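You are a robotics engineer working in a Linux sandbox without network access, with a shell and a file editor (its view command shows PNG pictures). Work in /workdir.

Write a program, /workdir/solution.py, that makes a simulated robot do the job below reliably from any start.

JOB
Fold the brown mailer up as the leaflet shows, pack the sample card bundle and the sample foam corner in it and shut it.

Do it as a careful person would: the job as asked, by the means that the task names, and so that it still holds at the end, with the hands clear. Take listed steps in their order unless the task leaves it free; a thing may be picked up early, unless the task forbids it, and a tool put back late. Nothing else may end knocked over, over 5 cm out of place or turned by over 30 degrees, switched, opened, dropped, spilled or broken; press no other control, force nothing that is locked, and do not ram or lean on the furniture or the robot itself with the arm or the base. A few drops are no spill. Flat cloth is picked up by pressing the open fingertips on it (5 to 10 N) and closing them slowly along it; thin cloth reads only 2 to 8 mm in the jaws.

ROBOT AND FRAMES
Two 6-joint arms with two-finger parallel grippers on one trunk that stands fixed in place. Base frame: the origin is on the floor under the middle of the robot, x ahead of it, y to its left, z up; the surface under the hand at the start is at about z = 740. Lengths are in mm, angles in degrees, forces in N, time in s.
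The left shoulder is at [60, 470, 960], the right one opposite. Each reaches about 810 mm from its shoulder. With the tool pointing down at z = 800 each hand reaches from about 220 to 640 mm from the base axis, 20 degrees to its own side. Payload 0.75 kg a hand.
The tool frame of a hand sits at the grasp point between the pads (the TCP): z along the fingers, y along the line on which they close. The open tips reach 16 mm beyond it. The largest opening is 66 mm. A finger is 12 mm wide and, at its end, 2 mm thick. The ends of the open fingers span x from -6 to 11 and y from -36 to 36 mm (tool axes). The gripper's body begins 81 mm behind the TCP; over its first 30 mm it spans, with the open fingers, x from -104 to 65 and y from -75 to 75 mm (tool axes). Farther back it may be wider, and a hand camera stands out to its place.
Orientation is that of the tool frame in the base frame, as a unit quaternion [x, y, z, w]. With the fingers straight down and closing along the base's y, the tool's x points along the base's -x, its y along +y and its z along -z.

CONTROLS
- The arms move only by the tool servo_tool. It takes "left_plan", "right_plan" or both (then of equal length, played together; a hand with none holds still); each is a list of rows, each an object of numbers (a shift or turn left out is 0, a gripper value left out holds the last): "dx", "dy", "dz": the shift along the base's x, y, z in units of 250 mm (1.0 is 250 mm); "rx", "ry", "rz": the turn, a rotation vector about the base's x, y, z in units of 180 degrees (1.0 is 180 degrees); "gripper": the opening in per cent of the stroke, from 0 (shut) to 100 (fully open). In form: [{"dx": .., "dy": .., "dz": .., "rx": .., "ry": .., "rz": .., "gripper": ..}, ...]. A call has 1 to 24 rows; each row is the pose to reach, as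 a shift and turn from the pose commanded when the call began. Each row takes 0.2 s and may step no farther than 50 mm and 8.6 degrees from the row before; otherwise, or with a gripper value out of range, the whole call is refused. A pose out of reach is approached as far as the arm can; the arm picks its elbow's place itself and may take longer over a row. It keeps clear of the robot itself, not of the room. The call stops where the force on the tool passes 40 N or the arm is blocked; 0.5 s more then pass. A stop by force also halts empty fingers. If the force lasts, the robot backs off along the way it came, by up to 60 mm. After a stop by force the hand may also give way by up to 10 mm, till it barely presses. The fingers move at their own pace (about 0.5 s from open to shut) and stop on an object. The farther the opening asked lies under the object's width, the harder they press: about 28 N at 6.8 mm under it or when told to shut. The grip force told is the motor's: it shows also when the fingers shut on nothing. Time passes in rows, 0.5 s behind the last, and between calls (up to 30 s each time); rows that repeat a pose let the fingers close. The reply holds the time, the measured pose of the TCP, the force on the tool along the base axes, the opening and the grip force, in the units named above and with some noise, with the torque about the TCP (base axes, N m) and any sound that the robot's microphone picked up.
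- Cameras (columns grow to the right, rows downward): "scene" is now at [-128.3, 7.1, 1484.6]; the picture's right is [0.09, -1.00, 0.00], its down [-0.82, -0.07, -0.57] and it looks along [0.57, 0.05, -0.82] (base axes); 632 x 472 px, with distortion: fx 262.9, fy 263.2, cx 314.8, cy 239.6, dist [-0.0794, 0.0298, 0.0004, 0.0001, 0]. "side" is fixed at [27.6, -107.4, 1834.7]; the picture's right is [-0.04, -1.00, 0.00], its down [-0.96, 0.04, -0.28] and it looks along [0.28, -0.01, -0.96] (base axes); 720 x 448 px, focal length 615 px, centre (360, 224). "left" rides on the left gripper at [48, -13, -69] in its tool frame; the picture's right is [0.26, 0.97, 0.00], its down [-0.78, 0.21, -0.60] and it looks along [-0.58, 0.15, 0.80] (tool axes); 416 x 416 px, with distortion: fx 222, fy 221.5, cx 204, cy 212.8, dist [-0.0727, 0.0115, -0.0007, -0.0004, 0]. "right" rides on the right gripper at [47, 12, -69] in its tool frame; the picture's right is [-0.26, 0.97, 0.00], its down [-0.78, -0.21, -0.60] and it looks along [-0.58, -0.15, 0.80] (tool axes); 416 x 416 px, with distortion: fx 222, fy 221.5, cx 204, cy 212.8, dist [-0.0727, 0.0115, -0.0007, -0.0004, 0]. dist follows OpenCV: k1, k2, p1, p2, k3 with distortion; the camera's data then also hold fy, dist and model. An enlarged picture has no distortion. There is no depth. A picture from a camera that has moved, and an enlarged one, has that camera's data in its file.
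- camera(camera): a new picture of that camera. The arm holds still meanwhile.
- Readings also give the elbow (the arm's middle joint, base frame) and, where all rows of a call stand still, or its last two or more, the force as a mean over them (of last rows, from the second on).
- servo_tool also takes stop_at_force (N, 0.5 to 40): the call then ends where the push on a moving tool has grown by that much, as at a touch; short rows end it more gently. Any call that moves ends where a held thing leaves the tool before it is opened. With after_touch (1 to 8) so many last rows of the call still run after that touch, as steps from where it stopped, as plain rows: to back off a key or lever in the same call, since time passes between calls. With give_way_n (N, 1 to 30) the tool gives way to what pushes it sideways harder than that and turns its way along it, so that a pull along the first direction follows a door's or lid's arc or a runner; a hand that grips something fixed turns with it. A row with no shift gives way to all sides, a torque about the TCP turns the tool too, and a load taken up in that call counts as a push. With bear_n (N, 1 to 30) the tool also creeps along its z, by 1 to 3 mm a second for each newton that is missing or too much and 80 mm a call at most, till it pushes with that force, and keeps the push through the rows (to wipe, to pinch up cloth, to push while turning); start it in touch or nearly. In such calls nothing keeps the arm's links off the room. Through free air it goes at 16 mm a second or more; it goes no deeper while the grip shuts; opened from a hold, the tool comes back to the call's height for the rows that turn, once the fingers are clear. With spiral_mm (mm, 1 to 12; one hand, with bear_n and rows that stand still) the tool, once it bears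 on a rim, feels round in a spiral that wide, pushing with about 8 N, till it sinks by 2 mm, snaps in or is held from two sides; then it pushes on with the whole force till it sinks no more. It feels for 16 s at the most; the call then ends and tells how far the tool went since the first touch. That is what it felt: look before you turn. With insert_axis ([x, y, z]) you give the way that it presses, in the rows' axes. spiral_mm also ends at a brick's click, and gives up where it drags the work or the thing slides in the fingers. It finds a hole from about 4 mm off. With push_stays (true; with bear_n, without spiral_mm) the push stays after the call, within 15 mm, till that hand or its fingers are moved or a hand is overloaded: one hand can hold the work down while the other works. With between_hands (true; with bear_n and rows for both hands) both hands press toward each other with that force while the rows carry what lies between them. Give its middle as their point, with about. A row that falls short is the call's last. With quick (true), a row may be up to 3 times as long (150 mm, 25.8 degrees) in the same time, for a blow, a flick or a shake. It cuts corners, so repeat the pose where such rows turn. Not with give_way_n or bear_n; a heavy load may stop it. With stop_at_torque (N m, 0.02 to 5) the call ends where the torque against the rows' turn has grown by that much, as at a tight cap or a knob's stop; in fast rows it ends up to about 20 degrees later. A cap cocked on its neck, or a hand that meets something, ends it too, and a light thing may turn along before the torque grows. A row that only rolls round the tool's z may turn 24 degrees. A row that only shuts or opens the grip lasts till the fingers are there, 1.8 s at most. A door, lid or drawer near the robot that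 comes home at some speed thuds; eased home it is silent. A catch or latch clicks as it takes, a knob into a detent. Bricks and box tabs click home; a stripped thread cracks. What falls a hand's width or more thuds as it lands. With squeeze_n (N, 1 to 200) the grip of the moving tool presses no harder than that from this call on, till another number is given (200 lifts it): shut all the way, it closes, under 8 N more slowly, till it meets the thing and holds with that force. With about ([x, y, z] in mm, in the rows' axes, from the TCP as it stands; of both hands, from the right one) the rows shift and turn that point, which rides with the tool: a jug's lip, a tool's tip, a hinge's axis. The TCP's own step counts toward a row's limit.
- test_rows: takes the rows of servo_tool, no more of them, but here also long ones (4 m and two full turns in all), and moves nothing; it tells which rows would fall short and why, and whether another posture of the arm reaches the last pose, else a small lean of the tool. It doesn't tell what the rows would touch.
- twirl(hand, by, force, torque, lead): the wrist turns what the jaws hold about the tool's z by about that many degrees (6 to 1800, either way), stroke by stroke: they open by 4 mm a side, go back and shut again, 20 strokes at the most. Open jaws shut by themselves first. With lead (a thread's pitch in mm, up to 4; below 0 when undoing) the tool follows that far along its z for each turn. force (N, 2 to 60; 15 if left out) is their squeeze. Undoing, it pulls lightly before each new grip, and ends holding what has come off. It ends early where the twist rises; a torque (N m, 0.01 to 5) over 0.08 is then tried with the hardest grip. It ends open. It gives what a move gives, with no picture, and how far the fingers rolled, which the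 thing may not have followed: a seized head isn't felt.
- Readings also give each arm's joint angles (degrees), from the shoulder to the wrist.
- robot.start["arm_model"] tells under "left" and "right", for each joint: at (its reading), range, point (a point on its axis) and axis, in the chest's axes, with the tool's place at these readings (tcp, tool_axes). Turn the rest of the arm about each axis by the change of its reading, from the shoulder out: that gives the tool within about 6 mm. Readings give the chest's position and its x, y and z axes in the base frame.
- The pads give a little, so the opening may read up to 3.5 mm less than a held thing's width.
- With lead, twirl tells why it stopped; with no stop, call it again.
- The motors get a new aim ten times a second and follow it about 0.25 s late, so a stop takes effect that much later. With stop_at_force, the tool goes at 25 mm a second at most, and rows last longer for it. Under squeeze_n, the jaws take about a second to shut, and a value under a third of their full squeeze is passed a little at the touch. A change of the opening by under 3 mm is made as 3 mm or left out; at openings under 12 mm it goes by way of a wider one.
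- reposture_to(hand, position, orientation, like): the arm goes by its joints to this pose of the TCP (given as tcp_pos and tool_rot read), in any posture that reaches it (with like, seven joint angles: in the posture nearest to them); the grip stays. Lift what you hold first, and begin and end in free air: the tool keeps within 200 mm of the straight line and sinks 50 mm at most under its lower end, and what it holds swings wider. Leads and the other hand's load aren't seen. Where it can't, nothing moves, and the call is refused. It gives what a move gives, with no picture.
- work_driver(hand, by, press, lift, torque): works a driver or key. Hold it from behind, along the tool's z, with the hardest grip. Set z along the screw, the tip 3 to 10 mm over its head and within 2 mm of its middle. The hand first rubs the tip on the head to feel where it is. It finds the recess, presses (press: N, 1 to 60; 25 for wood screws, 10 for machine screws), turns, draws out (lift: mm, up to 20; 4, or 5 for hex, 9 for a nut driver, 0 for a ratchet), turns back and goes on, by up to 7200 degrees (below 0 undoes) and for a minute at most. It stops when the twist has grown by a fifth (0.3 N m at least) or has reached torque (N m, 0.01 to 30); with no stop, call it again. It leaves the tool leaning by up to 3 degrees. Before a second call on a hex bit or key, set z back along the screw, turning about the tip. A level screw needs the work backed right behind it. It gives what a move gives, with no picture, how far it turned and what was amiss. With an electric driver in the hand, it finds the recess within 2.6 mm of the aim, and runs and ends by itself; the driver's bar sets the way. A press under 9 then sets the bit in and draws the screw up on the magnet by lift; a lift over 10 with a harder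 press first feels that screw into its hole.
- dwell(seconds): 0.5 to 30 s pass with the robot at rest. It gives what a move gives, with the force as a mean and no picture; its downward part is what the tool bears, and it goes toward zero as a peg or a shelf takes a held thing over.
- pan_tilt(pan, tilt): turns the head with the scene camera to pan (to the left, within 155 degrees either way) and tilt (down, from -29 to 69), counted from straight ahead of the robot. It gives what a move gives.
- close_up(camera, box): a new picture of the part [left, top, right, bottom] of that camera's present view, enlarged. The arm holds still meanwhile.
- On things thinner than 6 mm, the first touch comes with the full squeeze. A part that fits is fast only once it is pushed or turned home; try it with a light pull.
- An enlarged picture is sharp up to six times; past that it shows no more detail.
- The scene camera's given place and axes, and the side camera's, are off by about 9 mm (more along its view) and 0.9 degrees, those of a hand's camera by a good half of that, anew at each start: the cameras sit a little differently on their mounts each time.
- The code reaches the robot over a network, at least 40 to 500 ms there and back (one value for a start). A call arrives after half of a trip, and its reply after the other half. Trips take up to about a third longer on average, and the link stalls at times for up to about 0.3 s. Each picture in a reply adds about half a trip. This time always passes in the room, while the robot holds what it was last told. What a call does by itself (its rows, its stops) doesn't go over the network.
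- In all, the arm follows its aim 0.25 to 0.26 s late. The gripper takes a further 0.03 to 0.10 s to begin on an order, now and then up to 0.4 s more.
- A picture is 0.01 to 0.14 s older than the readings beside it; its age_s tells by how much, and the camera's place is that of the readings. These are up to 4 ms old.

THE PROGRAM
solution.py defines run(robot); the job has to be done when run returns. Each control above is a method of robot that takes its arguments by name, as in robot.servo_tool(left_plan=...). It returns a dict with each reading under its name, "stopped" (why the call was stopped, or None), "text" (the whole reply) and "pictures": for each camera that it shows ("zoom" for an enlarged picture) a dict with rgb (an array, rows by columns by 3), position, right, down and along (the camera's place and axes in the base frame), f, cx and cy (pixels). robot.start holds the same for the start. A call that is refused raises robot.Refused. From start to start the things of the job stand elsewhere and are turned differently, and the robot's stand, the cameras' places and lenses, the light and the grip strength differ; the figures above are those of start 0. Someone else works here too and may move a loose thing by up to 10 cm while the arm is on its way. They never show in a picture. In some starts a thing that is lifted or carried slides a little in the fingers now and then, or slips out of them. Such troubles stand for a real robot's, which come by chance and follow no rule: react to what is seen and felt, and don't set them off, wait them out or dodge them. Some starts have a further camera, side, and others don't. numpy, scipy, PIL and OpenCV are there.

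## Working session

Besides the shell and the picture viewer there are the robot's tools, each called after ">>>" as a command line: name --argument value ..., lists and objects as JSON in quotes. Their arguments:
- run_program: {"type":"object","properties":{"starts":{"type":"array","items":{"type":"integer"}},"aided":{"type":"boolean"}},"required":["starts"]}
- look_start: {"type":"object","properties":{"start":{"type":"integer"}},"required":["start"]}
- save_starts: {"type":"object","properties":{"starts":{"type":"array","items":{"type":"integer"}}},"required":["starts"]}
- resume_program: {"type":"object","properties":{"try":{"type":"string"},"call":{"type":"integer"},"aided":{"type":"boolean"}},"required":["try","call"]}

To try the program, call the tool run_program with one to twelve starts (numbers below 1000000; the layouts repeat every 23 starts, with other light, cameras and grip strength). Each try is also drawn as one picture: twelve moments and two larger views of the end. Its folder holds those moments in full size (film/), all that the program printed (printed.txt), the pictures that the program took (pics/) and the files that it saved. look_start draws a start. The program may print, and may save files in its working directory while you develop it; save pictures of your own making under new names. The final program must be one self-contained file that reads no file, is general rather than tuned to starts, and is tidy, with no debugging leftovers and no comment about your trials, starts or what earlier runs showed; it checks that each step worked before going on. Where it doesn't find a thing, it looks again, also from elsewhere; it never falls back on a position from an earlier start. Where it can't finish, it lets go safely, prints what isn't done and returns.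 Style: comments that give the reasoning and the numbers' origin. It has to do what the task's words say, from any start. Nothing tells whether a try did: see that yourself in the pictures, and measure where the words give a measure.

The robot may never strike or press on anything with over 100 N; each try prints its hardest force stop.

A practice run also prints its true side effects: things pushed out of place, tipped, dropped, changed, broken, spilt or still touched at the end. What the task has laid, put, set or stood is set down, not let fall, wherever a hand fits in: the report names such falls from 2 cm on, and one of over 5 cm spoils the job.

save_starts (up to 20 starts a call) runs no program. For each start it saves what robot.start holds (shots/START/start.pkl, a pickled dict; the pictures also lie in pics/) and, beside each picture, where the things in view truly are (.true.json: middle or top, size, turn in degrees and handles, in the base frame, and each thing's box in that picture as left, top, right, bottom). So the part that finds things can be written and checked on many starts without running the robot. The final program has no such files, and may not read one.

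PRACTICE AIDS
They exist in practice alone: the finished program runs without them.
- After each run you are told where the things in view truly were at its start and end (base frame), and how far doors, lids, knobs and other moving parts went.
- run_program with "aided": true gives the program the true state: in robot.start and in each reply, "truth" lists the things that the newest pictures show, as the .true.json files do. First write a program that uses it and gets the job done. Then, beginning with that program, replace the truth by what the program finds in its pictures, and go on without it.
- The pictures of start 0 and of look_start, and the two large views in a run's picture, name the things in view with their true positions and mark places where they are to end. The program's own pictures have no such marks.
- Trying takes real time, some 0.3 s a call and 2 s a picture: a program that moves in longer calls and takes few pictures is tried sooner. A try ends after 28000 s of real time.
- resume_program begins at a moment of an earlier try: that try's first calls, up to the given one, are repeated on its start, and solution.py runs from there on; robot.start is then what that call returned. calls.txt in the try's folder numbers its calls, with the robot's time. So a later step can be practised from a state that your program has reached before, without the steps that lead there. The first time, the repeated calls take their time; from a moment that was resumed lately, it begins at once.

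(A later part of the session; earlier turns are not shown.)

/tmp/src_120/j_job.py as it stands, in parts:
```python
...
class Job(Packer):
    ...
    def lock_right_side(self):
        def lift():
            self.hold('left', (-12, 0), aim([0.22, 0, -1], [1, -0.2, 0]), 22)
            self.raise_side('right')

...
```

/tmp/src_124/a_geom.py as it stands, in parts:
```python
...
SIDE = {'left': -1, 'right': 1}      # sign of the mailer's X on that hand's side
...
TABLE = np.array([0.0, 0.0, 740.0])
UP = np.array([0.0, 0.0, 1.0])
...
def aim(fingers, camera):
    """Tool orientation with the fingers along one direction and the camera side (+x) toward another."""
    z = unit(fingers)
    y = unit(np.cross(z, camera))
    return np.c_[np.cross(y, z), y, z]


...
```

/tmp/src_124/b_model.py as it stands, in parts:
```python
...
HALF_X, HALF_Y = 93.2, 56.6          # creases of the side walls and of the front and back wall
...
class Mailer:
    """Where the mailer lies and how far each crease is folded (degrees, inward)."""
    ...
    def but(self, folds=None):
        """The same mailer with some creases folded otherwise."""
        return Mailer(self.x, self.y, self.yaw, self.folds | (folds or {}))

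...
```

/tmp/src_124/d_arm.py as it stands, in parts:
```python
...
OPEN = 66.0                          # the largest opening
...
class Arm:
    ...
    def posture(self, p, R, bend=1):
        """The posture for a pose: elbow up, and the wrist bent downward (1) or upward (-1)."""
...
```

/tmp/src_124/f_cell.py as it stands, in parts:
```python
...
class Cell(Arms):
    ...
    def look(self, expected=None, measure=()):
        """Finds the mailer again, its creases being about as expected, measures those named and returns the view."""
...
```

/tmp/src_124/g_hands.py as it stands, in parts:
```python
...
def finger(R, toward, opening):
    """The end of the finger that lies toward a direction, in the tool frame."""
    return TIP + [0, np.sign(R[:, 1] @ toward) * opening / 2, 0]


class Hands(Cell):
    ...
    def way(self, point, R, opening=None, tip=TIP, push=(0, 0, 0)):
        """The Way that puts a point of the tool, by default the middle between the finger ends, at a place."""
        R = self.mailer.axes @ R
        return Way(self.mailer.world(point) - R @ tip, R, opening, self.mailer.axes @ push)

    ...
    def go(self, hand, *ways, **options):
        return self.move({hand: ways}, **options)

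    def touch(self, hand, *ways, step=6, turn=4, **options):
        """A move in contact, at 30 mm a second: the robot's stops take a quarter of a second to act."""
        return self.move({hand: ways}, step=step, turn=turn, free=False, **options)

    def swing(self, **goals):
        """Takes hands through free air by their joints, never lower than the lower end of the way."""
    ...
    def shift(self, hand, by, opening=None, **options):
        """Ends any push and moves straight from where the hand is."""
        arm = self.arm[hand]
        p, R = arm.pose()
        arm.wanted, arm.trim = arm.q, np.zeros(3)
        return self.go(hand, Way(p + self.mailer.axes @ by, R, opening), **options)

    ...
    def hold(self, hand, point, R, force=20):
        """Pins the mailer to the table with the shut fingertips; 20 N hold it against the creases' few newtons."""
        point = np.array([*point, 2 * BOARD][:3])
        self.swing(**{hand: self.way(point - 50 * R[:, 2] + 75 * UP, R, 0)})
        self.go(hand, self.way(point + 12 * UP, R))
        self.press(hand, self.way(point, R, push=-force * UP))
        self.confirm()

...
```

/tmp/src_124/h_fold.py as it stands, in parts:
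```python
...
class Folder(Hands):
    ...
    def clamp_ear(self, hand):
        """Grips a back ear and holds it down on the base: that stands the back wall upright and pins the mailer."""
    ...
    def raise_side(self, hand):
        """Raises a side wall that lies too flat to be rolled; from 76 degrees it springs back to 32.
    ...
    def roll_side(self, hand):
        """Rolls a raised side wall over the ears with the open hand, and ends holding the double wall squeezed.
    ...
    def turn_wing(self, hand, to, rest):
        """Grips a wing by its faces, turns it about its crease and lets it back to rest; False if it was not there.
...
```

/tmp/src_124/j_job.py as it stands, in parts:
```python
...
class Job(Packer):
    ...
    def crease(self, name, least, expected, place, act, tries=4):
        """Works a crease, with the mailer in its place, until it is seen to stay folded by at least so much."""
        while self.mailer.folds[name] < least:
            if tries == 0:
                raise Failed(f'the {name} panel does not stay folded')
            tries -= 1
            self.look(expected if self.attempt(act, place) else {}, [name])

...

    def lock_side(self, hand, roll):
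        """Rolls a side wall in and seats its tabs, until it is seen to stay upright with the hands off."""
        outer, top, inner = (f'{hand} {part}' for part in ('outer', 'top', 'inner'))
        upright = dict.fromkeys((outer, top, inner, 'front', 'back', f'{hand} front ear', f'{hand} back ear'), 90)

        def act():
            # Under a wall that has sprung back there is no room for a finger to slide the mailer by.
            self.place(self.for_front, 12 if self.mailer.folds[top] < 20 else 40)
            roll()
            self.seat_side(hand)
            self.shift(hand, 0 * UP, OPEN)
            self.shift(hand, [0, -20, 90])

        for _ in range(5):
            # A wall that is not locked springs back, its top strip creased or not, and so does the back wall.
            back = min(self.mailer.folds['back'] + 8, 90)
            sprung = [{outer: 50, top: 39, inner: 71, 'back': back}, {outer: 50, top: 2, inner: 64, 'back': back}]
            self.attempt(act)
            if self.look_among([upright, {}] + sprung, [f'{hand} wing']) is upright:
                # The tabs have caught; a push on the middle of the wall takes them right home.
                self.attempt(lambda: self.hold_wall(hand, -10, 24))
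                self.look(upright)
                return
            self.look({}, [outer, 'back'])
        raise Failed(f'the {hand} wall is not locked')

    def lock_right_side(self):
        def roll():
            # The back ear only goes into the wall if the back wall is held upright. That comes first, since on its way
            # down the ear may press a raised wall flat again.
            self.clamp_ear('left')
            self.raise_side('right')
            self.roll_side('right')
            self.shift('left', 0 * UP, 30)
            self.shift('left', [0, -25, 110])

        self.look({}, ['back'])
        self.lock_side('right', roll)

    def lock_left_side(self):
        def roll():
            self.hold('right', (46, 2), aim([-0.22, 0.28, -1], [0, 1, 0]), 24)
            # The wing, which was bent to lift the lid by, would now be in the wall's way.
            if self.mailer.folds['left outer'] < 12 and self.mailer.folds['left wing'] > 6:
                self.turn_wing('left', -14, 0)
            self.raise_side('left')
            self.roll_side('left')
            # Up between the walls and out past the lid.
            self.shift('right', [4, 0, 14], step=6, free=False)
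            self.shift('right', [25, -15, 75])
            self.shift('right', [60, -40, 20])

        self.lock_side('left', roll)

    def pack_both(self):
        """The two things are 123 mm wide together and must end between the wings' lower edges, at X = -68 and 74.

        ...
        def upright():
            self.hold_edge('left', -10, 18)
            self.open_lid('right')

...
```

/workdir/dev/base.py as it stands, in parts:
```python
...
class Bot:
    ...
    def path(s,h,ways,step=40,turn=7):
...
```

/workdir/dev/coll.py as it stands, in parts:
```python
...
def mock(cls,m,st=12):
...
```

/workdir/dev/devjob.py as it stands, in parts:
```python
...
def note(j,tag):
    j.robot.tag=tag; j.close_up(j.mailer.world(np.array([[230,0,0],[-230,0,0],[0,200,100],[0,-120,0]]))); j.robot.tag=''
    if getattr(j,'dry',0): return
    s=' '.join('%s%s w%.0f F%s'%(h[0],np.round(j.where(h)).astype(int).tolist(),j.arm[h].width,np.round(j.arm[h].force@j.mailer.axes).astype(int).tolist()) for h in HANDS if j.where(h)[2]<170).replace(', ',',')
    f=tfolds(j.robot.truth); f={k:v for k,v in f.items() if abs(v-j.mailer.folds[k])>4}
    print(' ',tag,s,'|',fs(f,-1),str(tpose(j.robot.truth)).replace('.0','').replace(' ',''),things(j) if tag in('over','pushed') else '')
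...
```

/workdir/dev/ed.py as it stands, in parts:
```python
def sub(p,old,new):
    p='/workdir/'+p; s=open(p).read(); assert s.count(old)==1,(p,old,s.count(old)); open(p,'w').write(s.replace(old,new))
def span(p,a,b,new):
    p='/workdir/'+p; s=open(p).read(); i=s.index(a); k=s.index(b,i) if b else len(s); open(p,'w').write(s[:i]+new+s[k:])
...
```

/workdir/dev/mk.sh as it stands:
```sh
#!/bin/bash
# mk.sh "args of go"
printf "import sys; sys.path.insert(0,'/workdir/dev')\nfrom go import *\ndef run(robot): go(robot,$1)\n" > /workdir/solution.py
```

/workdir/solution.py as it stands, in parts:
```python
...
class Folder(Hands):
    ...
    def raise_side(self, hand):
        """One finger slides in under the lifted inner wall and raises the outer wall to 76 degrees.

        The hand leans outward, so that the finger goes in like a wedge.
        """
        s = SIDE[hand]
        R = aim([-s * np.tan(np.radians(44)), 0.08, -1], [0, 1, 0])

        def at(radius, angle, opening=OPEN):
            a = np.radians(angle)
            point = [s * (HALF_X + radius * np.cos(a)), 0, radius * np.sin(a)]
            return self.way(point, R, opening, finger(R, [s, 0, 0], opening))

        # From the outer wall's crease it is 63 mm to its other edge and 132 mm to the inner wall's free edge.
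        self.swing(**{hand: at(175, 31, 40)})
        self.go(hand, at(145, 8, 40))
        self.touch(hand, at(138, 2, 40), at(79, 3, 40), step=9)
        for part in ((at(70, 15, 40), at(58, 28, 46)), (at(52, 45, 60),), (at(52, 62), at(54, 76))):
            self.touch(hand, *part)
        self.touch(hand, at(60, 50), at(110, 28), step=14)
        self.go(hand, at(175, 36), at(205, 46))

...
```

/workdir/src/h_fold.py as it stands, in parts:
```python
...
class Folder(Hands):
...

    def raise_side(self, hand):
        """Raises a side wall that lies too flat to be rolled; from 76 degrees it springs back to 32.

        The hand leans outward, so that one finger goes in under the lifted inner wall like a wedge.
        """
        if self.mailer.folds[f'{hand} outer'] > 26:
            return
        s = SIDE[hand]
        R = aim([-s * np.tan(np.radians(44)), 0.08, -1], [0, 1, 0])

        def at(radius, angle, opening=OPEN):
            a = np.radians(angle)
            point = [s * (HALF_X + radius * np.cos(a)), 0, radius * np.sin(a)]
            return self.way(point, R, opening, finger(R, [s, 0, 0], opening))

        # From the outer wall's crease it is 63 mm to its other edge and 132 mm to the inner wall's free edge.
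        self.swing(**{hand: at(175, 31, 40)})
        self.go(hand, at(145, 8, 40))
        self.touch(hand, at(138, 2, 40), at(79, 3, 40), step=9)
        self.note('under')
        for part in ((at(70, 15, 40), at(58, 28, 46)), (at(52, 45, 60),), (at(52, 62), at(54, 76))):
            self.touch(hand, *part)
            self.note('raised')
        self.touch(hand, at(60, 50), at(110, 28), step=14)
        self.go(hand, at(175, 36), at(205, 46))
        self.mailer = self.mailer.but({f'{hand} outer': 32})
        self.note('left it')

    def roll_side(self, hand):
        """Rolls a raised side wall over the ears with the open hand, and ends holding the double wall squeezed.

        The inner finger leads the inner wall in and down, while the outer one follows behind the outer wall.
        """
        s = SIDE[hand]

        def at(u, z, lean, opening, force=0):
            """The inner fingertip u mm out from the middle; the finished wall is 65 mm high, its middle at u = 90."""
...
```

```bash
cd /workdir; cat dev/coll.py dev/dry.py dev/ed.py; grep -n "def look_among" -A32 src/f_cell.py; grep -n "def look(" -A40 src/f_cell.py
```

```text
from lib import *
from scipy.spatial import cKDTree
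def boxpts(x,y,z,s=12):
    g=[np.linspace(a,b,max(2,int(abs(b-a)/s)+2)) for a,b in (x,y,z)]; P=np.stack(np.meshgrid(*g,indexing='ij'),-1).reshape(-1,3)
    lo,hi=P.min(0),P.max(0); return P[((P==lo)|(P==hi)).any(1)]
def hand_cloud(hand,g):
    parts={}
    for s,n in ((-1,'f-'),(1,'f+')):
        P=[]
        for d in list(range(0,74,5))+[85,97]:
            w=5.5+0.32*min(d,73)
            P+=[[2.5+x,s*(g/2+y),16-d] for x in np.linspace(-w,w,3+int(w/6)) for y in (0.087*min(d,73),min(1.8+0.43*d,27))]
        parts[n]=np.array(P)
    cy=13*SIDE[hand]
    parts['rail']=boxpts((-25,25),(-77,77),(-110,-81)); parts['cam']=boxpts((30,68),(cy-18,cy+18),(-105,-62))
    parts['d405']=boxpts((-104,-25),(-23,23),(-150,-95)); parts['wrist']=boxpts((-30,30),(-30,30),(-220,-110),18)
    return parts
def cloud(arm,q,g):
    p,R=arm.pose(q); parts={k:p+v@R.T for k,v in hand_cloud(arm.hand,g).items()}
    _,_,pts,_=arm.chain(q); a,b=pts[2],pts[4]; u=unit(b-a); v=unit(np.cross(u,[0,0.1,1])); w=np.cross(u,v)
    parts['forearm']=np.array([a+(b-a)*t+32*(np.cos(k)*v+np.sin(k)*w) for t in np.linspace(0,1,14) for k in np.arange(0,6.2,0.8)])
    return parts
def boxdist(P,lo,hi):
    d=np.maximum(np.array(lo)-P,P-np.array(hi)); return np.where((d<0).all(1),d.max(1),np.linalg.norm(d.clip(0),axis=1))
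def panel_dist(m,P,names=None):
    out={}
    for n,(R,t) in m.placed().items():
        if names and n not in names: continue
        L=(P-t)@R; o=PANELS[n]['outline']; near=(L[:,:2]>o.min(0)-25).all(1)&(L[:,:2]<o.max(0)+25).all(1)&(abs(L[:,2])<25)
        if not near.any(): continue
        c=o.astype(np.float32); d=np.array([max(0,-cv2.pointPolygonTest(c,(float(x),float(y)),True)) for x,y in L[near,:2]])
        out[n]=np.hypot(d,L[near,2]-1.5).min()-1.5
    return out
def audit(j,qs,gs,panels=False):
    C={h:cloud(j.arm[h],qs[h],gs[h]) for h in HANDS}; out={}
    A={h:np.vstack(list(C[h].values())) for h in HANDS}; N={h:np.concatenate([[k]*len(v) for k,v in C[h].items()]) for h in HANDS}
    d,i=cKDTree(A['left']).query(A['right']); k=d.argmin(); out['arms']=(d[k],N['left'][i[k]]+'/'+N['right'][k],18)
    for h in HANDS:
        d=boxdist(A[h],[-400,-605,-100],[185,605,93]); out[h[0]+' deck']=(d.min(),N[h][d.argmin()],10)
        d=boxdist(A[h]-np.outer(A[h][:,2],[0.21,0,0]),[497,-700,-100],[900,-10,265]); out[h[0]+' leaflet']=(d.min(),N[h][d.argmin()],10)
        k=~np.isin(N[h],['f-','f+']); out[h[0]+' table']=(A[h][k,2].min(),N[h][k][A[h][k,2].argmin()],12)
        out[h[0]+' q5']=(abs(np.degrees(qs[h][4])),'',14); a=j.arm[h]
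        lim=np.degrees(np.minimum(qs[h]-a.limits[:,0],a.limits[:,1]-qs[h])); out[h[0]+' lim']=(lim.min(),'j%d'%lim.argmin(),8)
        out[h[0]+' reach']=(np.degrees(np.radians(168.7)-qs[h][2]),'',22)
        if panels and j.mailer:
            for part,P in C[h].items():
                if panels=='body' and part in('f-','f+'): continue
                for n,d in panel_dist(j.mailer,P).items(): out['%s %s:%s'%(h[0],part,n)]=(d,'',6)
    return out
def watch(j,panels='body'):
    play=j.play
    def wrapped(commands,**o):
        worst={}; gs={h:j.arm[h].opening for h in HANDS}
        for i in range(max(map(len,commands.values()))):
            qs={h:j.arm[h].q for h in HANDS}
            for h,p in commands.items():
                q,g=p[min(i,len(p)-1)]; qs[h]=q+j.arm[h].lag(q,0)-j.arm[h].lead(q,getattr(j,'_push',{}).get(h,j.arm[h].push)); gs[h]=gs[h] if g is None else g
            for k,v in audit(j,qs,gs,panels).items():
                if v[0]<v[2] and (k=='arms' or k[0] in [h[0] for h in commands]) and v[0]<worst.get(k,(1e9,))[0]: worst[k]=v
        s=' '.join('%s=%.0f%s;'%(k,v[0],v[1] and '('+v[1]+')') for k,v in worst.items())
        if s and s!=getattr(watch,'last',''): print('   !',*[('%s:%d'%(f.name,f.lineno)) for f in __import__('traceback').extract_stack() if f.name not in('wrapped','move','wm') and 'workdir' in f.filename and 'dev' not in f.filename][-2:],s)
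        watch.last=s
        return play(commands,**o)
    j.play=wrapped
    move=j.move
    def wm(ways,**o):
        j._push={h:(w[-1].push+j.arm[h].push)/2 for h,w in ways.items()}
        return move(ways,**o)
    j.move=wm
class Mock:
    Refused=Exception
    def __init__(s,st=12): s.start=pickle.load(open('/workdir/shots/%d/start.pkl'%st,'rb'))
def mock(cls,m,st=12):
    j=cls(Mock(st)); j.mailer=m
    for h,a in j.arm.items(): a.q=a.wanted=a.command=a.solve(REST[h],DOWN,a.q); a.synced=True
    def play(commands,**o):
        for h,p in commands.items():
            a=j.arm[h]; a.q=a.command=p[-1][0]
            for q,g in p:
                if g is not None: a.opening=a.width=g
        return True
    j.play=play; return j
import sys,os,runpy; sys.path.insert(0,'/workdir/dev')
import devjob
os.makedirs('/tmp/dry',exist_ok=True); os.chdir('/tmp/dry')
runpy.run_path('/workdir/solution.py')['run'](devjob.Dry())
def sub(p,old,new):
    p='/workdir/'+p; s=open(p).read(); assert s.count(old)==1,(p,old,s.count(old)); open(p,'w').write(s.replace(old,new))
def span(p,a,b,new):
    p='/workdir/'+p; s=open(p).read(); i=s.index(a); k=s.index(b,i) if b else len(s); open(p,'w').write(s[:i]+new+s[k:])
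A,B,C,D,E,F,G,H,I,J=['src/'+n+'.py' for n in 'a_geom b_model c_vision d_arm e_find f_cell g_hands h_fold i_pack j_job'.split()]
164:    def look_among(self, outcomes, measure):
165-        """Tries each outcome that a step may have had, keeps the one that fits the pictures best and returns it."""
166-        before, results = self.mailer, []
167-        for expected in outcomes:
168-            self.mailer = before
169-            view = self.look(expected, measure)
170-            results.append((self.room.misfit(view, self.mailer), self.mailer, expected))
171-        self.say('misfits', *[result[0] for result in results])
172-        _, self.mailer, expected = min(results, key=lambda result: result[0])
173-        return expected
138:    def look(self, expected=None, measure=()):
139-        """Finds the mailer again, its creases being about as expected, measures those named and returns the view."""
140-        guess, before = self.mailer.but(expected), self.mailer.folds
141-        for _ in range(3):
142-            margin = guess.world([[-130, -100, 0], [130, -100, 0]])
143-            view = self.close_up(np.vstack(self.mailer.outlines() + guess.outlines() + [margin]))
144-            found = search_mailer(view, guess, range(-44, 45, 4), 130)
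145-            if found.near(guess, 20, 10):
146-                break
147-            # It has been moved, perhaps partly out of the close-up.
148-            guess = self.mailer = search_mailer(self.scene(), guess, range(-60, 61, 4), 170)
149-        tensor = contrast(view, view.scale(found))
150-        # Off the table the lid's creases give under its weight, so they are fitted along with the place.
151-        loose = {name: 5 for name in ('back', 'lid', 'flap') if guess.folds['back'] > 5}
152-        mailer = fit_mailer(view, found, loose, 6)
153-        for name in measure:
154-            # What hangs on the panel is either as expected or, if the step failed, as it was.
155-            bases, unchanged = [mailer], mailer.but({other: before[other] for other in carried(name)})
156-            if any(unchanged.folds[other] != mailer.folds[other] for other in carried(name)[1:]):
157-                bases.append(unchanged)
158-            angles = range(-50 if 'ear' in name else -4, 131, 4)      # only an ear can hang outward
159-            mailer = max((base.but({name: float(angle)}) for base in bases for angle in angles),
160-                         key=lambda m: edge_support(view, tensor, m, name))
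161-        self.mailer = fit_mailer(view, mailer, loose | dict.fromkeys(measure, 3), 4)
162-        return view
163-
164-    def look_among(self, outcomes, measure):
165-        """Tries each outcome that a step may have had, keeps the one that fits the pictures best and returns it."""
166-        before, results = self.mailer, []
167-        for expected in outcomes:
168-            self.mailer = before
169-            view = self.look(expected, measure)
170-            results.append((self.room.misfit(view, self.mailer), self.mailer, expected))
171-        self.say('misfits', *[result[0] for result in results])
172-        _, self.mailer, expected = min(results, key=lambda result: result[0])
173-        return expected
```

```bash
cd /workdir; cp /tmp/src_120/*.py src/; cat > /tmp/e1.py <<'EOF'
from ed import *
span(H, "    def raise_side(self, hand):", "    def roll_side", '''    def raise_side(self, hand, to):
        """One finger slides in under the lifted inner wall and raises the outer wall, which springs back by 45 degrees.

        The hand leans outward, so that the finger goes in like a wedge; at last less, to clear the inner wall's edge.
        """
        s = SIDE[hand]

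        def at(radius, angle, opening=OPEN):
            a, lean = np.radians([angle, np.interp(angle, [76, 88], [44, 36])])
            R = aim([-s * np.tan(lean), 0.08, -1], [0, 1, 0])
            point = [s * (HALF_X + radius * np.cos(a)), 0, radius * np.sin(a)]
            return self.way(point, R, opening, finger(R, [s, 0, 0], opening))

        # From the outer wall's crease it is 63 mm to its other edge and 132 mm to the inner wall's free edge.
        self.swing(**{hand: at(175, 31, 40)})
        self.go(hand, at(145, 8, 40))
        self.touch(hand, at(138, 2, 40), at(79, 3, 40), step=9)
        self.note('under')
        for part in ((at(70, 15, 40), at(58, 28, 46)), (at(52, 45, 60),), (at(52, 62), at(54, 75), at(54, to))):
            self.touch(hand, *part)
            self.note('raised')
        self.touch(hand, at(60, 50), at(110, 32), step=14)
        self.go(hand, at(175, 36), at(205, 46))

''')
sub(J, '''    def lock_side(self, hand, roll):
''', '''    def lock_side(self, hand, roll, get_ready=lambda: None):
''')
sub(J, '''        for _ in range(5):
            # A wall that is not locked''', '''        for _ in range(5):
            get_ready()
            # A wall that is not locked''')
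span(J, "    def lock_right_side(self):", "            self.roll_side('left')", '''    def lock_right_side(self):
        def lift():
            self.hold('left', (-25, 0), aim([0.22, 0, -1], [1, -0.2, 0]), 22)
            self.raise_side('right', 88)

        def get_ready():
            # The back ear stands out over the wall. Coming down, it slides inward on a slope of over 30 degrees, but
            # sticks on a flatter one and pins the wall down.
            self.crease('right outer', 30, {'right outer': 42}, self.for_front, lift)
            self.look({}, ['back'])

        def roll():
            # The back ear only goes into the wall if the back wall is held upright.
            self.clamp_ear('left')
            self.roll_side('right')
            self.shift('left', 0 * UP, 30)
            self.shift('left', [0, -25, 110])

        self.lock_side('right', roll, get_ready)

    def lock_left_side(self):
        def roll():
            self.hold('right', (46, 2), aim([-0.22, 0.28, -1], [0, 1, 0]), 24)
            if self.mailer.folds['left outer'] < 24:
                # The wing, which was bent to lift the lid by, would now be in the wall's way.
                if self.mailer.folds['left wing'] > 6:
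                    self.turn_wing('left', -14, 0)
                self.raise_side('left', 76)
                self.mailer = self.mailer.but({'left outer': 32})
''')
EOF
cd dev; PYTHONPATH=.:$PYTHONPATH python3 /tmp/e1.py; cd ..; dev/mk.sh "cheat=False,last='left'"; ST=14 python3 dev/dry.py 2>&1 | sed -n '/== ears/,$p'; sed -i 's/(-25, 0), aim/(-12, 0), aim/' src/j_job.py;  ST=14 python3 dev/dry.py 2>&1 | sed -n '/== ears/,/== right/p';  sed -i 's/(-12, 0), aim/(-25, 0), aim/' src/j_job.py
```

```text
== ears
    TROUBLE the right arm does not reach [391. -68. 826.]
    TROUBLE the right arm does not reach [391. -68. 826.]
    TROUBLE the right arm does not reach [391. -68. 826.]
    TROUBLE the right arm does not reach [391. -68. 826.]
FAILED the right outer panel does not stay folded
FAILED the right outer panel does not stay folded
== ears
    TROUBLE the right arm does not reach [391. -68. 826.]
    TROUBLE the right arm does not reach [391. -68. 826.]
    TROUBLE the right arm does not reach [391. -68. 826.]
    TROUBLE the right arm does not reach [391. -68. 826.]
FAILED the right outer panel does not stay folded
FAILED the right outer panel does not stay folded
```

```bash
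cd /workdir; grep -n "def solve" -A28 src/d_arm.py; grep -n "def posture" -A16 src/d_arm.py; grep -n "does not reach" -B14 -A3 src/d_arm.py; cat > /tmp/t1.py <<'EOF'
import sys; sys.path.insert(0,'/workdir/dev')
from coll import *
j=mock(Job,Mailer(395,10,-90),14)
a=j.arm['right']
for ang,lean,yl in [(62,44,.08),(75,44,.08),(80,41,.08),(84,38,.08),(88,36,.08),(88,44,.08),(88,40,.15),(88,36,.22),(88,36,.3)]:
    R=aim([-np.tan(np.radians(lean)),yl,-1],[0,1,0]); A=np.radians(ang)
    w=j.way([HALF_X+54*np.cos(A),0,54*np.sin(A)],R,OPEN,finger(R,[1,0,0],OPEN))
    q=a.posture(w.p,w.R); print(ang,lean,yl,w.p+TABLE,None if q is None else np.degrees(q).round())
EOF
python3 /tmp/t1.py
```

```text
65:    def solve(self, p, R, q, limited=True):
66-        """Joint readings near q for a true pose, by damped least squares, or None where it is out of reach."""
67-        for _ in range(40):
68-            p1, R1 = self.pose(q)
69-            miss = np.r_[p - p1, 200 * turn_between(R1, R)]      # 200 mm: from the wrist to the TCP
70-            if np.abs(miss).max() < 0.05:
71-                return q if not limited or ((q > self.limits[:, 0]) & (q < self.limits[:, 1])).all() else None
72-            tcp, _, points, axes = self.chain(q + self.errors[:6])
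73-            J = np.r_[np.cross(axes, tcp - points).T, 200 * axes.T]
74-            step = np.linalg.solve(J.T @ J + 4 * np.eye(6), J.T @ miss)
75-            q = q + step * min(1, 0.4 / np.abs(step).max())
76-        return None
77-
78-    def posture(self, p, R, bend=1):
79-        """The posture for a pose: elbow up, and the wrist bent downward (1) or upward (-1)."""
80-        away = p - self.points[0]
81-        waist = np.arctan2(away[1], away[0]) * np.sign(self.axes[0, 2])
82-        q = self.solve(p, R, np.r_[waist, np.radians([10, 100, 0, 70, 0])], limited=False)
83-        if q is None:
84-            return None
85-        if wrap(q[4], 2 * np.pi) * bend < 0:
86-            q = q * [1, 1, 1, 1, -1, 1] + [0, 0, 0, np.pi, 0, np.pi]
87-        return self.solve(p, R, wrap(q, 2 * np.pi))
88-
89-    def load(self, q):
90-        """Gravity's torque on the joints, from rough link masses (kg); only its change with posture matters."""
91-        p, R, points, axes = self.chain(q)
92-        masses = ((0.8, 1, 0.3 * points[1] + 0.7 * points[2]), (0.55, 2, 0.4 * points[2] + 0.6 * points[3]),
93-                  (0.4, 3, 0.4 * points[3] + 0.6 * points[4]), (0.85, 5, p - 110 * R[:, 2]))
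78:    def posture(self, p, R, bend=1):
79-        """The posture for a pose: elbow up, and the wrist bent downward (1) or upward (-1)."""
80-        away = p - self.points[0]
81-        waist = np.arctan2(away[1], away[0]) * np.sign(self.axes[0, 2])
82-        q = self.solve(p, R, np.r_[waist, np.radians([10, 100, 0, 70, 0])], limited=False)
83-        if q is None:
84-            return None
85-        if wrap(q[4], 2 * np.pi) * bend < 0:
86-            q = q * [1, 1, 1, 1, -1, 1] + [0, 0, 0, np.pi, 0, np.pi]
87-        return self.solve(p, R, wrap(q, 2 * np.pi))
88-
89-    def load(self, q):
90-        """Gravity's torque on the joints, from rough link masses (kg); only its change with posture matters."""
91-        p, R, points, axes = self.chain(q)
92-        masses = ((0.8, 1, 0.3 * points[1] + 0.7 * points[2]), (0.55, 2, 0.4 * points[2] + 0.6 * points[3]),
93-                  (0.4, 3, 0.4 * points[3] + 0.6 * points[4]), (0.85, 5, p - 110 * R[:, 2]))
94-        torque = np.zeros(6)
145-        self.order = list(HANDS)         # the hand that moved last comes first
146-
147-    def take(self, reply):
148-        """Takes in the readings of a reply."""
149-        self.clicks += str(reply.get('heard', '')).count('click')
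150-        for arm in self.arm.values():
151-            arm.read(reply)
152-        return reply
153-
154-    def reposture(self, hand, p, R, bend=1):
155-        """Goes to a pose by the robot's own joint move; after this the command is known in absolute terms."""
156-        arm = self.arm[hand]
157-        q = arm.posture(p, R, bend)
158-        if q is None:
159:            raise Blocked(f'the {hand} arm does not reach {np.round(p + TABLE)}')
160-        command = q - arm.lag(q, 0)
161-        p, R = arm.chain(command)[:2]
162-        try:
--
246-        free says that nothing is touched, and steady that the arm is to stand still while the fingers move.
247-        """
248-        commands, ends = {}, {}
249-        for hand, way in ways.items():
250-            arm, commands[hand] = self.arm[hand], []
251-            q, heading, push, travel = arm.wanted, arm.heading, arm.push, np.zeros(6)
252-            last, goal = arm.pose(q), q + arm.lead(q, push)
253-            for point in way:
254-                p, next_push = point.p + arm.trim, point.push
255-                # A push grows by 4 N a row at most, so that the lagging arm lands softly.
256-                poses = between(last, (p, point.R), step, turn, np.ceil(np.abs(next_push - push).max() / 4))
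257-                for pose, force in zip(poses, np.linspace(push, next_push, len(poses) + 1)[1:]):
258-                    q = arm.solve(*pose, q)
259-                    if q is None:
260:                        raise Blocked(f'the {hand} arm does not reach {np.round(pose[0] + TABLE)}')
261-                    change = q + arm.lead(q, force) - goal
262-                    goal = goal + change
263-                    # The lead against friction changes sides gradually, so that a joint at rest is not shaken.
62 44 0.08 [391.6 -95.8 822. ] [ 36.  30. 109.  76.  33. 153.]
75 44 0.08 [391.6 -84.4 826.5] [ 38.  30. 107.  75.  32. 156.]
80 41 0.08 [391.5 -78.1 826.8] [ 39.  30. 105.  67.  31. 165.]
84 38 0.08 [391.5 -72.6 826.5] [ 41.  30. 103.  58.  30. 175.]
88 36 0.08 [391.5 -67.7 826.2] None
88 44 0.08 [391.6 -72.3 828.3] [ 39.  31. 106.  73.  32. 159.]
88 40 0.15 [390.7 -69.8 827.1] [ 42.  30. 106.  66.  26. 167.]
88 36 0.22 [389.7 -67.4 825.8] None
88 36 0.3 [388.8 -67.2 825.5] None
```

```bash
cd /workdir; cat > /tmp/e1.py <<'EOF'
from ed import *
sub(H, "so that the finger goes in like a wedge; at last less, to clear the inner wall's edge.", "so that the finger goes in like a wedge.")
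sub(H, '''        s = SIDE[hand]

        def at(radius, angle, opening=OPEN):
            a, lean = np.radians([angle, np.interp(angle, [76, 88], [44, 36])])
            R = aim([-s * np.tan(lean), 0.08, -1], [0, 1, 0])
''', '''        s = SIDE[hand]
        R = aim([-s * np.tan(np.radians(44)), 0.08, -1], [0, 1, 0])

        def at(radius, angle, opening=OPEN):
            a = np.radians(angle)
''')
sub(H, "(at(52, 62), at(54, 75), at(54, to))", "(at(52, 62), at(54, to))")
sub(H, "self.touch(hand, at(60, 50), at(110, 32), step=14)", "self.touch(hand, at(60, 50), at(110, 32), step=14)\n        self.note('left it')")
EOF
cd dev; PYTHONPATH=.:$PYTHONPATH python3 /tmp/e1.py; cd ..; dev/mk.sh "cheat=False,last='left'"; ST=14 python3 dev/dry.py 2>&1 | sed -n '/== ears/,$p'; sed -i 's/(-25, 0), aim/(-12, 0), aim/' src/j_job.py; echo ---;  ST=14 python3 dev/dry.py 2>&1 | sed -n '/== ears/,/== right/p';  sed -i 's/(-12, 0), aim/(-25, 0), aim/' src/j_job.py
```

```text
== ears
   ! act:149 seat_side:407 arms=16(f+/rail); l q5=1;
   ! seat_side:408 go:38 arms=8(rail/rail);
   ! seat_side:412 touch:42 arms=9(rail/rail);
   ! shift:68 go:38 arms=8(rail/rail);
   ! seat_side:426 go:38 arms=15(f-/d405);
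   ! clear:36 rest:77 l q5=0;
== right
   ! roll_side:380 touch:42 arms=14(rail/rail);
   ! roll_side:382 touch:42 arms=8(rail/rail);
   ! shift:68 go:38 arms=16(rail/rail);
   ! act:149 seat_side:407 r q5=0;
   ! seat_side:408 go:38 arms=8(rail/rail);
   ! seat_side:412 touch:42 arms=9(rail/rail);
   ! shift:68 go:38 arms=8(rail/rail);
   ! seat_side:426 go:38 arms=15(d405/f+);
   ! clear:36 rest:77 r q5=1;
== left
---
== ears
   ! raise_side:349 touch:42 arms=10(cam/f-);
   ! act:149 seat_side:407 arms=16(f+/rail); l q5=1;
   ! seat_side:408 go:38 arms=8(rail/rail);
   ! seat_side:412 touch:42 arms=9(rail/rail);
   ! shift:68 go:38 arms=8(rail/rail);
   ! seat_side:426 go:38 arms=15(f-/d405);
   ! clear:36 rest:77 l q5=0;
== right
```

```bash
cd /workdir; sed -i "s/self.crease('right outer', 30, {'right outer': 42}/self.crease('right outer', 26, {'right outer': 40}/" src/j_job.py; dev/mk.sh "cheat=False,last='right'"
```

```text
(no output)
```

>>> run_program --starts '[405,506,511,514]' --aided true

```text
start 405: the program ran to its end; ended at 310 s after 203 calls; force stops 2, the hardest at 40 N; side effects: none; picture: runs/125_start405/film.png
truly, at the start (base frame, mm): brown mailer middle [353.0, -128.0, 741.0], turned -121.0 degrees; sample card bundle middle [412.0, 150.0, 748.0], turned -54.0 degrees; brown mailer inside top [356.0, -130.0, 743.0], turned -121.0 degrees; sample foam corner middle [412.0, -426.0, 748.0], turned 9.0 degrees; brown mailer right lid wing middle [449.0, -308.0, 741.0], turned to 0.0 degrees (shut 90.0, open 0.0); brown mailer right back ear middle [368.0, -271.0, 741.0], turned to 0.0 degrees (shut 90.0, open 0.0); brown mailer left front ear middle [337.0, 15.0, 741.0], turned to -0.0 degrees (shut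 90.0, open 0.0); brown mailer right inner wall middle [253.0, -294.0, 741.0], turned to 0.0 degrees (shut 90.0, open 0.0); brown mailer right wall top middle [271.0, -265.0, 741.0], turned to 0.0 degrees (shut 90.0, open 0.0); brown mailer lid middle [503.0, -217.0, 741.0], turned to -0.0 degrees (shut 90.0, open 0.0); brown mailer right outer wall middle [289.0, -235.0, 741.0], turned to -0.0 degrees (shut 90.0, open 0.0); brown mailer front wall middle [278.0, -83.0, 741.0], turned to 0.0 degrees (shut 90.0, open 0.0); brown mailer tuck flap middle [574.0, -260.0, 741.0], turned to -0.0 degrees (shut 90.0, open 0.0); brown mailer back wall middle [429.0, -173.0, 741.0], turned to -0.0 degrees (shut 90.0, open 0.0); brown mailer left outer wall middle [417.0, -20.0, 741.0], turned to -0.0 degrees (shut 90.0, open 0.0); brown mailer left wall top middle [435.0, 9.0, 741.0], turned to 0.0 degrees (shut 90.0, open 0.0)
truly, at the end (base frame, mm): brown mailer middle [347.0, 111.0, 742.0], turned -64.0 degrees; sample card bundle middle [374.0, 399.0, 748.0], turned -31.0 degrees; brown mailer inside top [350.0, 113.0, 743.0], turned -64.0 degrees; sample foam corner middle [412.0, -426.0, 748.0], turned 9.0 degrees; brown mailer left inner wall middle [262.0, 286.0, 742.0], turned to 0.0 degrees (shut 90.0, open 0.0); brown mailer left wall top middle [277.0, 255.0, 742.0], turned to -0.0 degrees (shut 90.0, open 0.0); brown mailer left back ear middle [375.0, 252.0, 742.0], turned to 0.0 degrees (shut 90.0, open 0.0); brown mailer left outer wall middle [292.0, 224.0, 742.0], turned to 0.0 degrees (shut 90.0, open 0.0); brown mailer left lid wing middle [458.0, 282.0, 742.0], turned to 0.0 degrees (shut 90.0, open 0.0); brown mailer left front ear middle [219.0,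 177.0, 742.0], turned to 0.0 degrees (shut 90.0, open 0.0); brown mailer back wall middle [426.0, 149.0, 742.0], turned to 0.1 degrees (shut 90.0, open 0.0); brown mailer lid middle [504.0, 187.0, 741.0], turned to 0.1 degrees (shut 90.0, open 0.0); brown mailer tuck flap middle [578.0, 223.0, 742.0], turned to 0.0 degrees (shut 90.0, open 0.0); brown mailer front wall middle [268.0, 73.0, 742.0], turned to -0.6 degrees (shut 90.0, open 0.0); brown mailer right inner wall middle [431.0, -64.0, 742.0], turned to -0.0 degrees (shut 90.0, open 0.0); brown mailer right front ear middle [319.0, -30.0, 742.0], turned to 0.1 degrees (shut 90.0, open 0.0)
truly, parts that move: brown mailer right lid wing turns from 90 (shut) to 0 (open) degrees: 0 at the start, 0 to 0.1 on the way, 0.1 at the end; brown mailer right back ear turns from 90 (shut) to 0 (open) degrees: 0 at the start, -0.1 to 0 on the way, 0 at the end; brown mailer left front ear turns from 90 (shut) to 0 (open) degrees: -0 at the start, -0 to -0 on the way, 0 at the end; brown mailer right inner wall turns from 90 (shut) to 0 (open) degrees: 0 at the start, 0 to 0.1 on the way, -0 at the end; brown mailer right wall top turns from 90 (shut) to 0 (open) degrees: 0 at the start, -0.1 to 0 on the way, -0.1 at the end; brown mailer lid turns from 90 (shut) to 0 (open) degrees: -0 at the start, -0 to 0.1 on the way, 0.1 at the end; brown mailer right outer wall turns from 90 (shut) to 0 (open) degrees: -0 at the start, -0 to 0.8 on the way, 0.1 at the end; brown mailer front wall turns from 90 (shut) to 0 (open) degrees: 0 at the start, -0.6 to 0.4 on the way, -0.6 at the end
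FAILED the front panel does not stay folded

start 506: the program ran to its end; ended at 875 s after 493 calls; force stops 1, the hardest at 40 N; side effects: none; picture: runs/125_start506/film.png
truly, at the start (base frame, mm): brown mailer middle [289.0, -76.0, 741.0], turned -112.0 degrees; sample card bundle middle [326.0, 258.0, 748.0], turned 141.0 degrees; brown mailer inside top [293.0, -77.0, 743.0], turned -112.0 degrees; sample foam corner middle [416.0, -374.0, 748.0], turned 79.0 degrees; brown mailer left outer wall middle [335.0, 40.0, 741.0], turned to -0.0 degrees (shut 90.0, open 0.0); brown mailer left wall top middle [348.0, 72.0, 741.0], turned to 0.0 degrees (shut 90.0, open 0.0); brown mailer left inner wall middle [361.0, 104.0, 741.0], turned to 0.0 degrees (shut 90.0, open 0.0); brown mailer left back ear middle [412.0, -2.0, 741.0], turned to 0.0 degrees (shut 90.0, open 0.0); brown mailer left front ear middle [251.0, 63.0, 741.0], turned to -0.0 degrees (shut 90.0, open 0.0); brown mailer back wall middle [371.0, -109.0, 741.0], turned to -0.0 degrees (shut 90.0, open 0.0); brown mailer left lid wing middle [490.0, -44.0, 741.0], turned to 0.0 degrees (shut 90.0, open 0.0); brown mailer front wall middle [207.0, -43.0, 741.0], turned to 0.0 degrees (shut 90.0, open 0.0); brown mailer lid middle [451.0, -141.0, 741.0], turned to -0.0 degrees (shut 90.0, open 0.0); brown mailer right lid wing middle [412.0, -239.0, 741.0], turned to 0.0 degrees (shut 90.0, open 0.0); brown mailer right back ear middle [326.0, -215.0, 741.0], turned to 0.0 degrees (shut 90.0, open 0.0); mailer leaflet middle [656.0, -430.0, 873.0], turned -90.0 degrees
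truly, at the end (base frame, mm): brown mailer middle [385.0, 10.0, 742.0], turned -89.0 degrees; sample card bundle middle [371.0, 406.0, 748.0], turned -30.0 degrees; brown mailer inside top [389.0, 10.0, 743.0], turned -89.0 degrees; sample foam corner middle [416.0, -374.0, 748.0], turned 79.0 degrees; brown mailer left inner wall middle [381.0, 201.0, 754.0], turned to 23.3 degrees (shut 90.0, open 0.0); brown mailer left wall top middle [382.0, 170.0, 742.0], turned to 0.1 degrees (shut 90.0, open 0.0); brown mailer left lid wing middle [440.0, 115.0, 860.0], turned to 16.0 degrees (shut 90.0, open 0.0); brown mailer right lid wing middle [451.0, -94.0, 860.0], turned to -1.5 degrees (shut 90.0, open 0.0); brown mailer left outer wall middle [382.0, 135.0, 742.0], turned to 0.1 degrees (shut 90.0, open 0.0); brown mailer left front ear middle [350.0, 99.0, 773.0], turned to 89.6 degrees (shut 90.0, open 0.0); brown mailer right wall top middle [386.0, -80.0, 804.0], turned to 95.0 degrees (shut 90.0, open 0.0); mailer leaflet middle [656.0, -430.0, 873.0], turned -90.0 degrees; brown mailer right front ear middle [354.0, -81.0, 773.0], turned to 89.5 degrees (shut 90.0, open 0.0); brown mailer left back ear middle [416.0, 104.0, 773.0], turned to 81.3 degrees (shut 90.0, open 0.0); brown mailer right outer wall middle [386.0, -84.0, 773.0], turned to 89.6 degrees (shut 90.0, open 0.0); brown mailer right inner wall middle [386.0, -77.0, 773.0], turned to 85.4 degrees (shut 90.0, open 0.0)
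truly, parts that move: brown mailer left outer wall turns from 90 (shut) to 0 (open) degrees: -0 at the start, -0 to 0.4 on the way, 0.1 at the end; brown mailer left wall top turns from 90 (shut) to 0 (open) degrees: 0 at the start, -0.6 to 0.2 on the way, 0.1 at the end; brown mailer left inner wall turns from 90 (shut) to 0 (open) degrees: 0 at the start, -0.5 to 55.6 on the way, 23.3 at the end; brown mailer left back ear turns from 90 (shut) to 0 (open) degrees: 0 at the start, -2.3 to 156.7 on the way, 81.3 at the end; brown mailer left front ear turns from 90 (shut) to 0 (open) degrees: -0 at the start, -75.1 to 168.1 on the way, 89.6 at the end; brown mailer back wall turns from 90 (shut) to 0 (open) degrees: -0 at the start, -0.1 to 124.2 on the way, 87.3 at the end; brown mailer left lid wing turns from 90 (shut) to 0 (open) degrees: 0 at the start, 0 to 46.3 on the way, 16 at the end; brown mailer front wall turns from 90 (shut) to 0 (open) degrees: 0 at the start, 0 to 160.8 on the way, 88 at the end

start 511: the program ran to its end; ended at 833 s after 455 calls; force stops 1, the hardest at 40 N; side effects: none; picture: runs/125_start511/film.png
truly, at the start (base frame, mm): brown mailer middle [347.0, -48.0, 741.0], turned -77.0 degrees; sample card bundle middle [448.0, 329.0, 748.0], turned -13.0 degrees; brown mailer inside top [351.0, -47.0, 743.0], turned -77.0 degrees; sample foam corner middle [416.0, -348.0, 748.0], turned -65.0 degrees; brown mailer right inner wall middle [390.0, -237.0, 741.0], turned to 0.0 degrees (shut 90.0, open 0.0); brown mailer right wall top middle [382.0, -204.0, 741.0], turned to 0.0 degrees (shut 90.0, open 0.0); brown mailer right outer wall middle [375.0, -170.0, 741.0], turned to -0.0 degrees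 (shut 90.0, open 0.0); brown mailer right front ear middle [288.0, -179.0, 741.0], turned to -0.0 degrees (shut 90.0, open 0.0); brown mailer right back ear middle [457.0, -141.0, 741.0], turned to 0.0 degrees (shut 90.0, open 0.0); brown mailer left outer wall middle [320.0, 74.0, 741.0], turned to -0.0 degrees (shut 90.0, open 0.0); brown mailer left wall top middle [313.0, 108.0, 741.0], turned to 0.0 degrees (shut 90.0, open 0.0); brown mailer left inner wall middle [305.0, 142.0, 741.0], turned to 0.0 degrees (shut 90.0, open 0.0); brown mailer left back ear middle [407.0, 83.0, 741.0], turned to 0.0 degrees (shut 90.0, open 0.0); brown mailer left front ear middle [238.0, 45.0, 741.0], turned to -0.0 degrees (shut 90.0, open 0.0); brown mailer right lid wing middle [541.0, -112.0, 741.0], turned to 0.0 degrees (shut 90.0, open 0.0); brown mailer back wall middle [433.0, -29.0, 741.0], turned to -0.0 degrees (shut 90.0, open 0.0)
truly, at the end (base frame, mm): brown mailer middle [383.0, 11.0, 742.0], turned -91.0 degrees; sample card bundle middle [412.0, 442.0, 748.0], turned -31.0 degrees; brown mailer inside top [387.0, 11.0, 743.0], turned -91.0 degrees; sample foam corner middle [416.0, -348.0, 748.0], turned -65.0 degrees; brown mailer left inner wall middle [387.0, 202.0, 754.0], turned to 23.5 degrees (shut 90.0, open 0.0); brown mailer left wall top middle [386.0, 171.0, 742.0], turned to 0.1 degrees (shut 90.0, open 0.0); brown mailer left lid wing middle [443.0, 114.0, 860.0], turned to 16.3 degrees (shut 90.0, open 0.0); brown mailer left outer wall middle [385.0, 136.0, 742.0], turned to 0.1 degrees (shut 90.0, open 0.0); brown mailer left front ear middle [352.0, 100.0, 773.0], turned to 92.4 degrees (shut 90.0, open 0.0); brown mailer right lid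 wing middle [447.0, -96.0, 859.0], turned to -4.6 degrees (shut 90.0, open 0.0); brown mailer right wall top middle [381.0, -79.0, 804.0], turned to 95.0 degrees (shut 90.0, open 0.0); brown mailer left back ear middle [418.0, 103.0, 773.0], turned to 82.5 degrees (shut 90.0, open 0.0); brown mailer right front ear middle [348.0, -79.0, 773.0], turned to 89.5 degrees (shut 90.0, open 0.0); brown mailer right outer wall middle [380.0, -83.0, 773.0], turned to 89.6 degrees (shut 90.0, open 0.0); brown mailer right inner wall middle [381.0, -76.0, 773.0], turned to 85.4 degrees (shut 90.0, open 0.0); brown mailer right back ear middle [413.0, -80.0, 773.0], turned to 89.5 degrees (shut 90.0, open 0.0)
truly, parts that move: brown mailer right inner wall turns from 90 (shut) to 0 (open) degrees: 0 at the start, 0 to 127.5 on the way, 85.4 at the end; brown mailer right wall top turns from 90 (shut) to 0 (open) degrees: 0 at the start, -0.5 to 95 on the way, 95 at the end; brown mailer right outer wall turns from 90 (shut) to 0 (open) degrees: -0 at the start, -0 to 90.7 on the way, 89.6 at the end; brown mailer right front ear turns from 90 (shut) to 0 (open) degrees: -0 at the start, -72.4 to 171.2 on the way, 89.5 at the end; brown mailer right back ear turns from 90 (shut) to 0 (open) degrees: 0 at the start, -2.1 to 157.4 on the way, 89.5 at the end; brown mailer left outer wall turns from 90 (shut) to 0 (open) degrees: -0 at the start, -0.1 to 0.6 on the way, 0.1 at the end; brown mailer left wall top turns from 90 (shut) to 0 (open) degrees: 0 at the start, -0.5 to 0.2 on the way, 0.1 at the end; brown mailer left inner wall turns from 90 (shut) to 0 (open) degrees: 0 at the start, 0 to 55.3 on the way, 23.5 at the end

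start 514: the program ran to its end; ended at 824 s after 489 calls; force stops 1, the hardest at 43 N; side effects: none; picture: runs/125_start514/film.png
truly, at the start (base frame, mm): brown mailer middle [319.0, -35.0, 741.0], turned -72.0 degrees; sample card bundle middle [301.0, 401.0, 748.0], turned -92.0 degrees; brown mailer inside top [323.0, -34.0, 743.0], turned -72.0 degrees; sample foam corner middle [373.0, -326.0, 748.0], turned -100.0 degrees; brown mailer right wall top middle [368.0, -188.0, 741.0], turned to 0.0 degrees (shut 90.0, open 0.0); brown mailer right outer wall middle [357.0, -154.0, 741.0], turned to -0.0 degrees (shut 90.0, open 0.0); brown mailer right inner wall middle [378.0, -220.0, 741.0], turned to 0.0 degrees (shut 90.0, open 0.0); brown mailer right back ear middle [437.0, -118.0, 741.0], turned to 0.0 degrees (shut 90.0, open 0.0); brown mailer right front ear middle [272.0, -171.0, 741.0], turned to -0.0 degrees (shut 90.0, open 0.0); brown mailer left back ear middle [367.0, 101.0, 741.0], turned to 0.0 degrees (shut 90.0, open 0.0); brown mailer left outer wall middle [281.0, 84.0, 741.0], turned to -0.0 degrees (shut 90.0, open 0.0); brown mailer left wall top middle [270.0, 117.0, 741.0], turned to 0.0 degrees (shut 90.0, open 0.0); brown mailer left inner wall middle [260.0, 150.0, 741.0], turned to 0.0 degrees (shut 90.0, open 0.0); brown mailer right lid wing middle [518.0, -82.0, 741.0], turned to 0.0 degrees (shut 90.0, open 0.0); brown mailer back wall middle [403.0, -8.0, 741.0], turned to -0.0 degrees (shut 90.0, open 0.0); brown mailer front wall middle [236.0, -62.0, 741.0], turned to 0.0 degrees (shut 90.0, open 0.0)
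truly, at the end (base frame, mm): brown mailer middle [383.0, 9.0, 742.0], turned -88.0 degrees; sample card bundle middle [321.0, 439.0, 748.0], turned -30.0 degrees; brown mailer inside top [387.0, 9.0, 743.0], turned -88.0 degrees; sample foam corner middle [373.0, -326.0, 748.0], turned -100.0 degrees; brown mailer left inner wall middle [377.0, 200.0, 754.0], turned to 24.2 degrees (shut 90.0, open 0.0); brown mailer left wall top middle [378.0, 168.0, 742.0], turned to 0.1 degrees (shut 90.0, open 0.0); brown mailer left lid wing middle [438.0, 115.0, 860.0], turned to 15.4 degrees (shut 90.0, open 0.0); brown mailer left outer wall middle [379.0, 133.0, 742.0], turned to -0.0 degrees (shut 90.0, open 0.0); brown mailer right lid wing middle [452.0, -94.0, 859.0], turned to -1.5 degrees (shut 90.0, open 0.0); brown mailer left front ear middle [348.0, 96.0, 773.0], turned to 91.8 degrees (shut 90.0, open 0.0); brown mailer right wall top middle [386.0, -82.0, 804.0], turned to 95.0 degrees (shut 90.0, open 0.0); brown mailer left back ear middle [413.0, 104.0, 773.0], turned to 80.2 degrees (shut 90.0, open 0.0); brown mailer right front ear middle [354.0, -83.0, 773.0], turned to 89.5 degrees (shut 90.0, open 0.0); brown mailer right outer wall middle [386.0, -85.0, 773.0], turned to 89.6 degrees (shut 90.0, open 0.0); brown mailer right inner wall middle [386.0, -78.0, 773.0], turned to 85.4 degrees (shut 90.0, open 0.0); brown mailer right back ear middle [419.0, -80.0, 773.0], turned to 89.5 degrees (shut 90.0, open 0.0)
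truly, parts that move: brown mailer right wall top turns from 90 (shut) to 0 (open) degrees: 0 at the start, -0.6 to 95.1 on the way, 95 at the end; brown mailer right outer wall turns from 90 (shut) to 0 (open) degrees: -0 at the start, -0 to 90.6 on the way, 89.6 at the end; brown mailer right inner wall turns from 90 (shut) to 0 (open) degrees: 0 at the start, -0.6 to 130.5 on the way, 85.4 at the end; brown mailer right back ear turns from 90 (shut) to 0 (open) degrees: 0 at the start, -3.6 to 158.3 on the way, 89.5 at the end; brown mailer right front ear turns from 90 (shut) to 0 (open) degrees: -0 at the start, -69.6 to 167.9 on the way, 89.5 at the end; brown mailer left back ear turns from 90 (shut) to 0 (open) degrees: 0 at the start, -3.3 to 156 on the way, 80.2 at the end; brown mailer left outer wall turns from 90 (shut) to 0 (open) degrees: -0 at the start, -0.2 to 0.2 on the way, -0 at the end; brown mailer left wall top turns from 90 (shut) to 0 (open) degrees: 0 at the start, -0.4 to 0.2 on the way, 0.1 at the end
```

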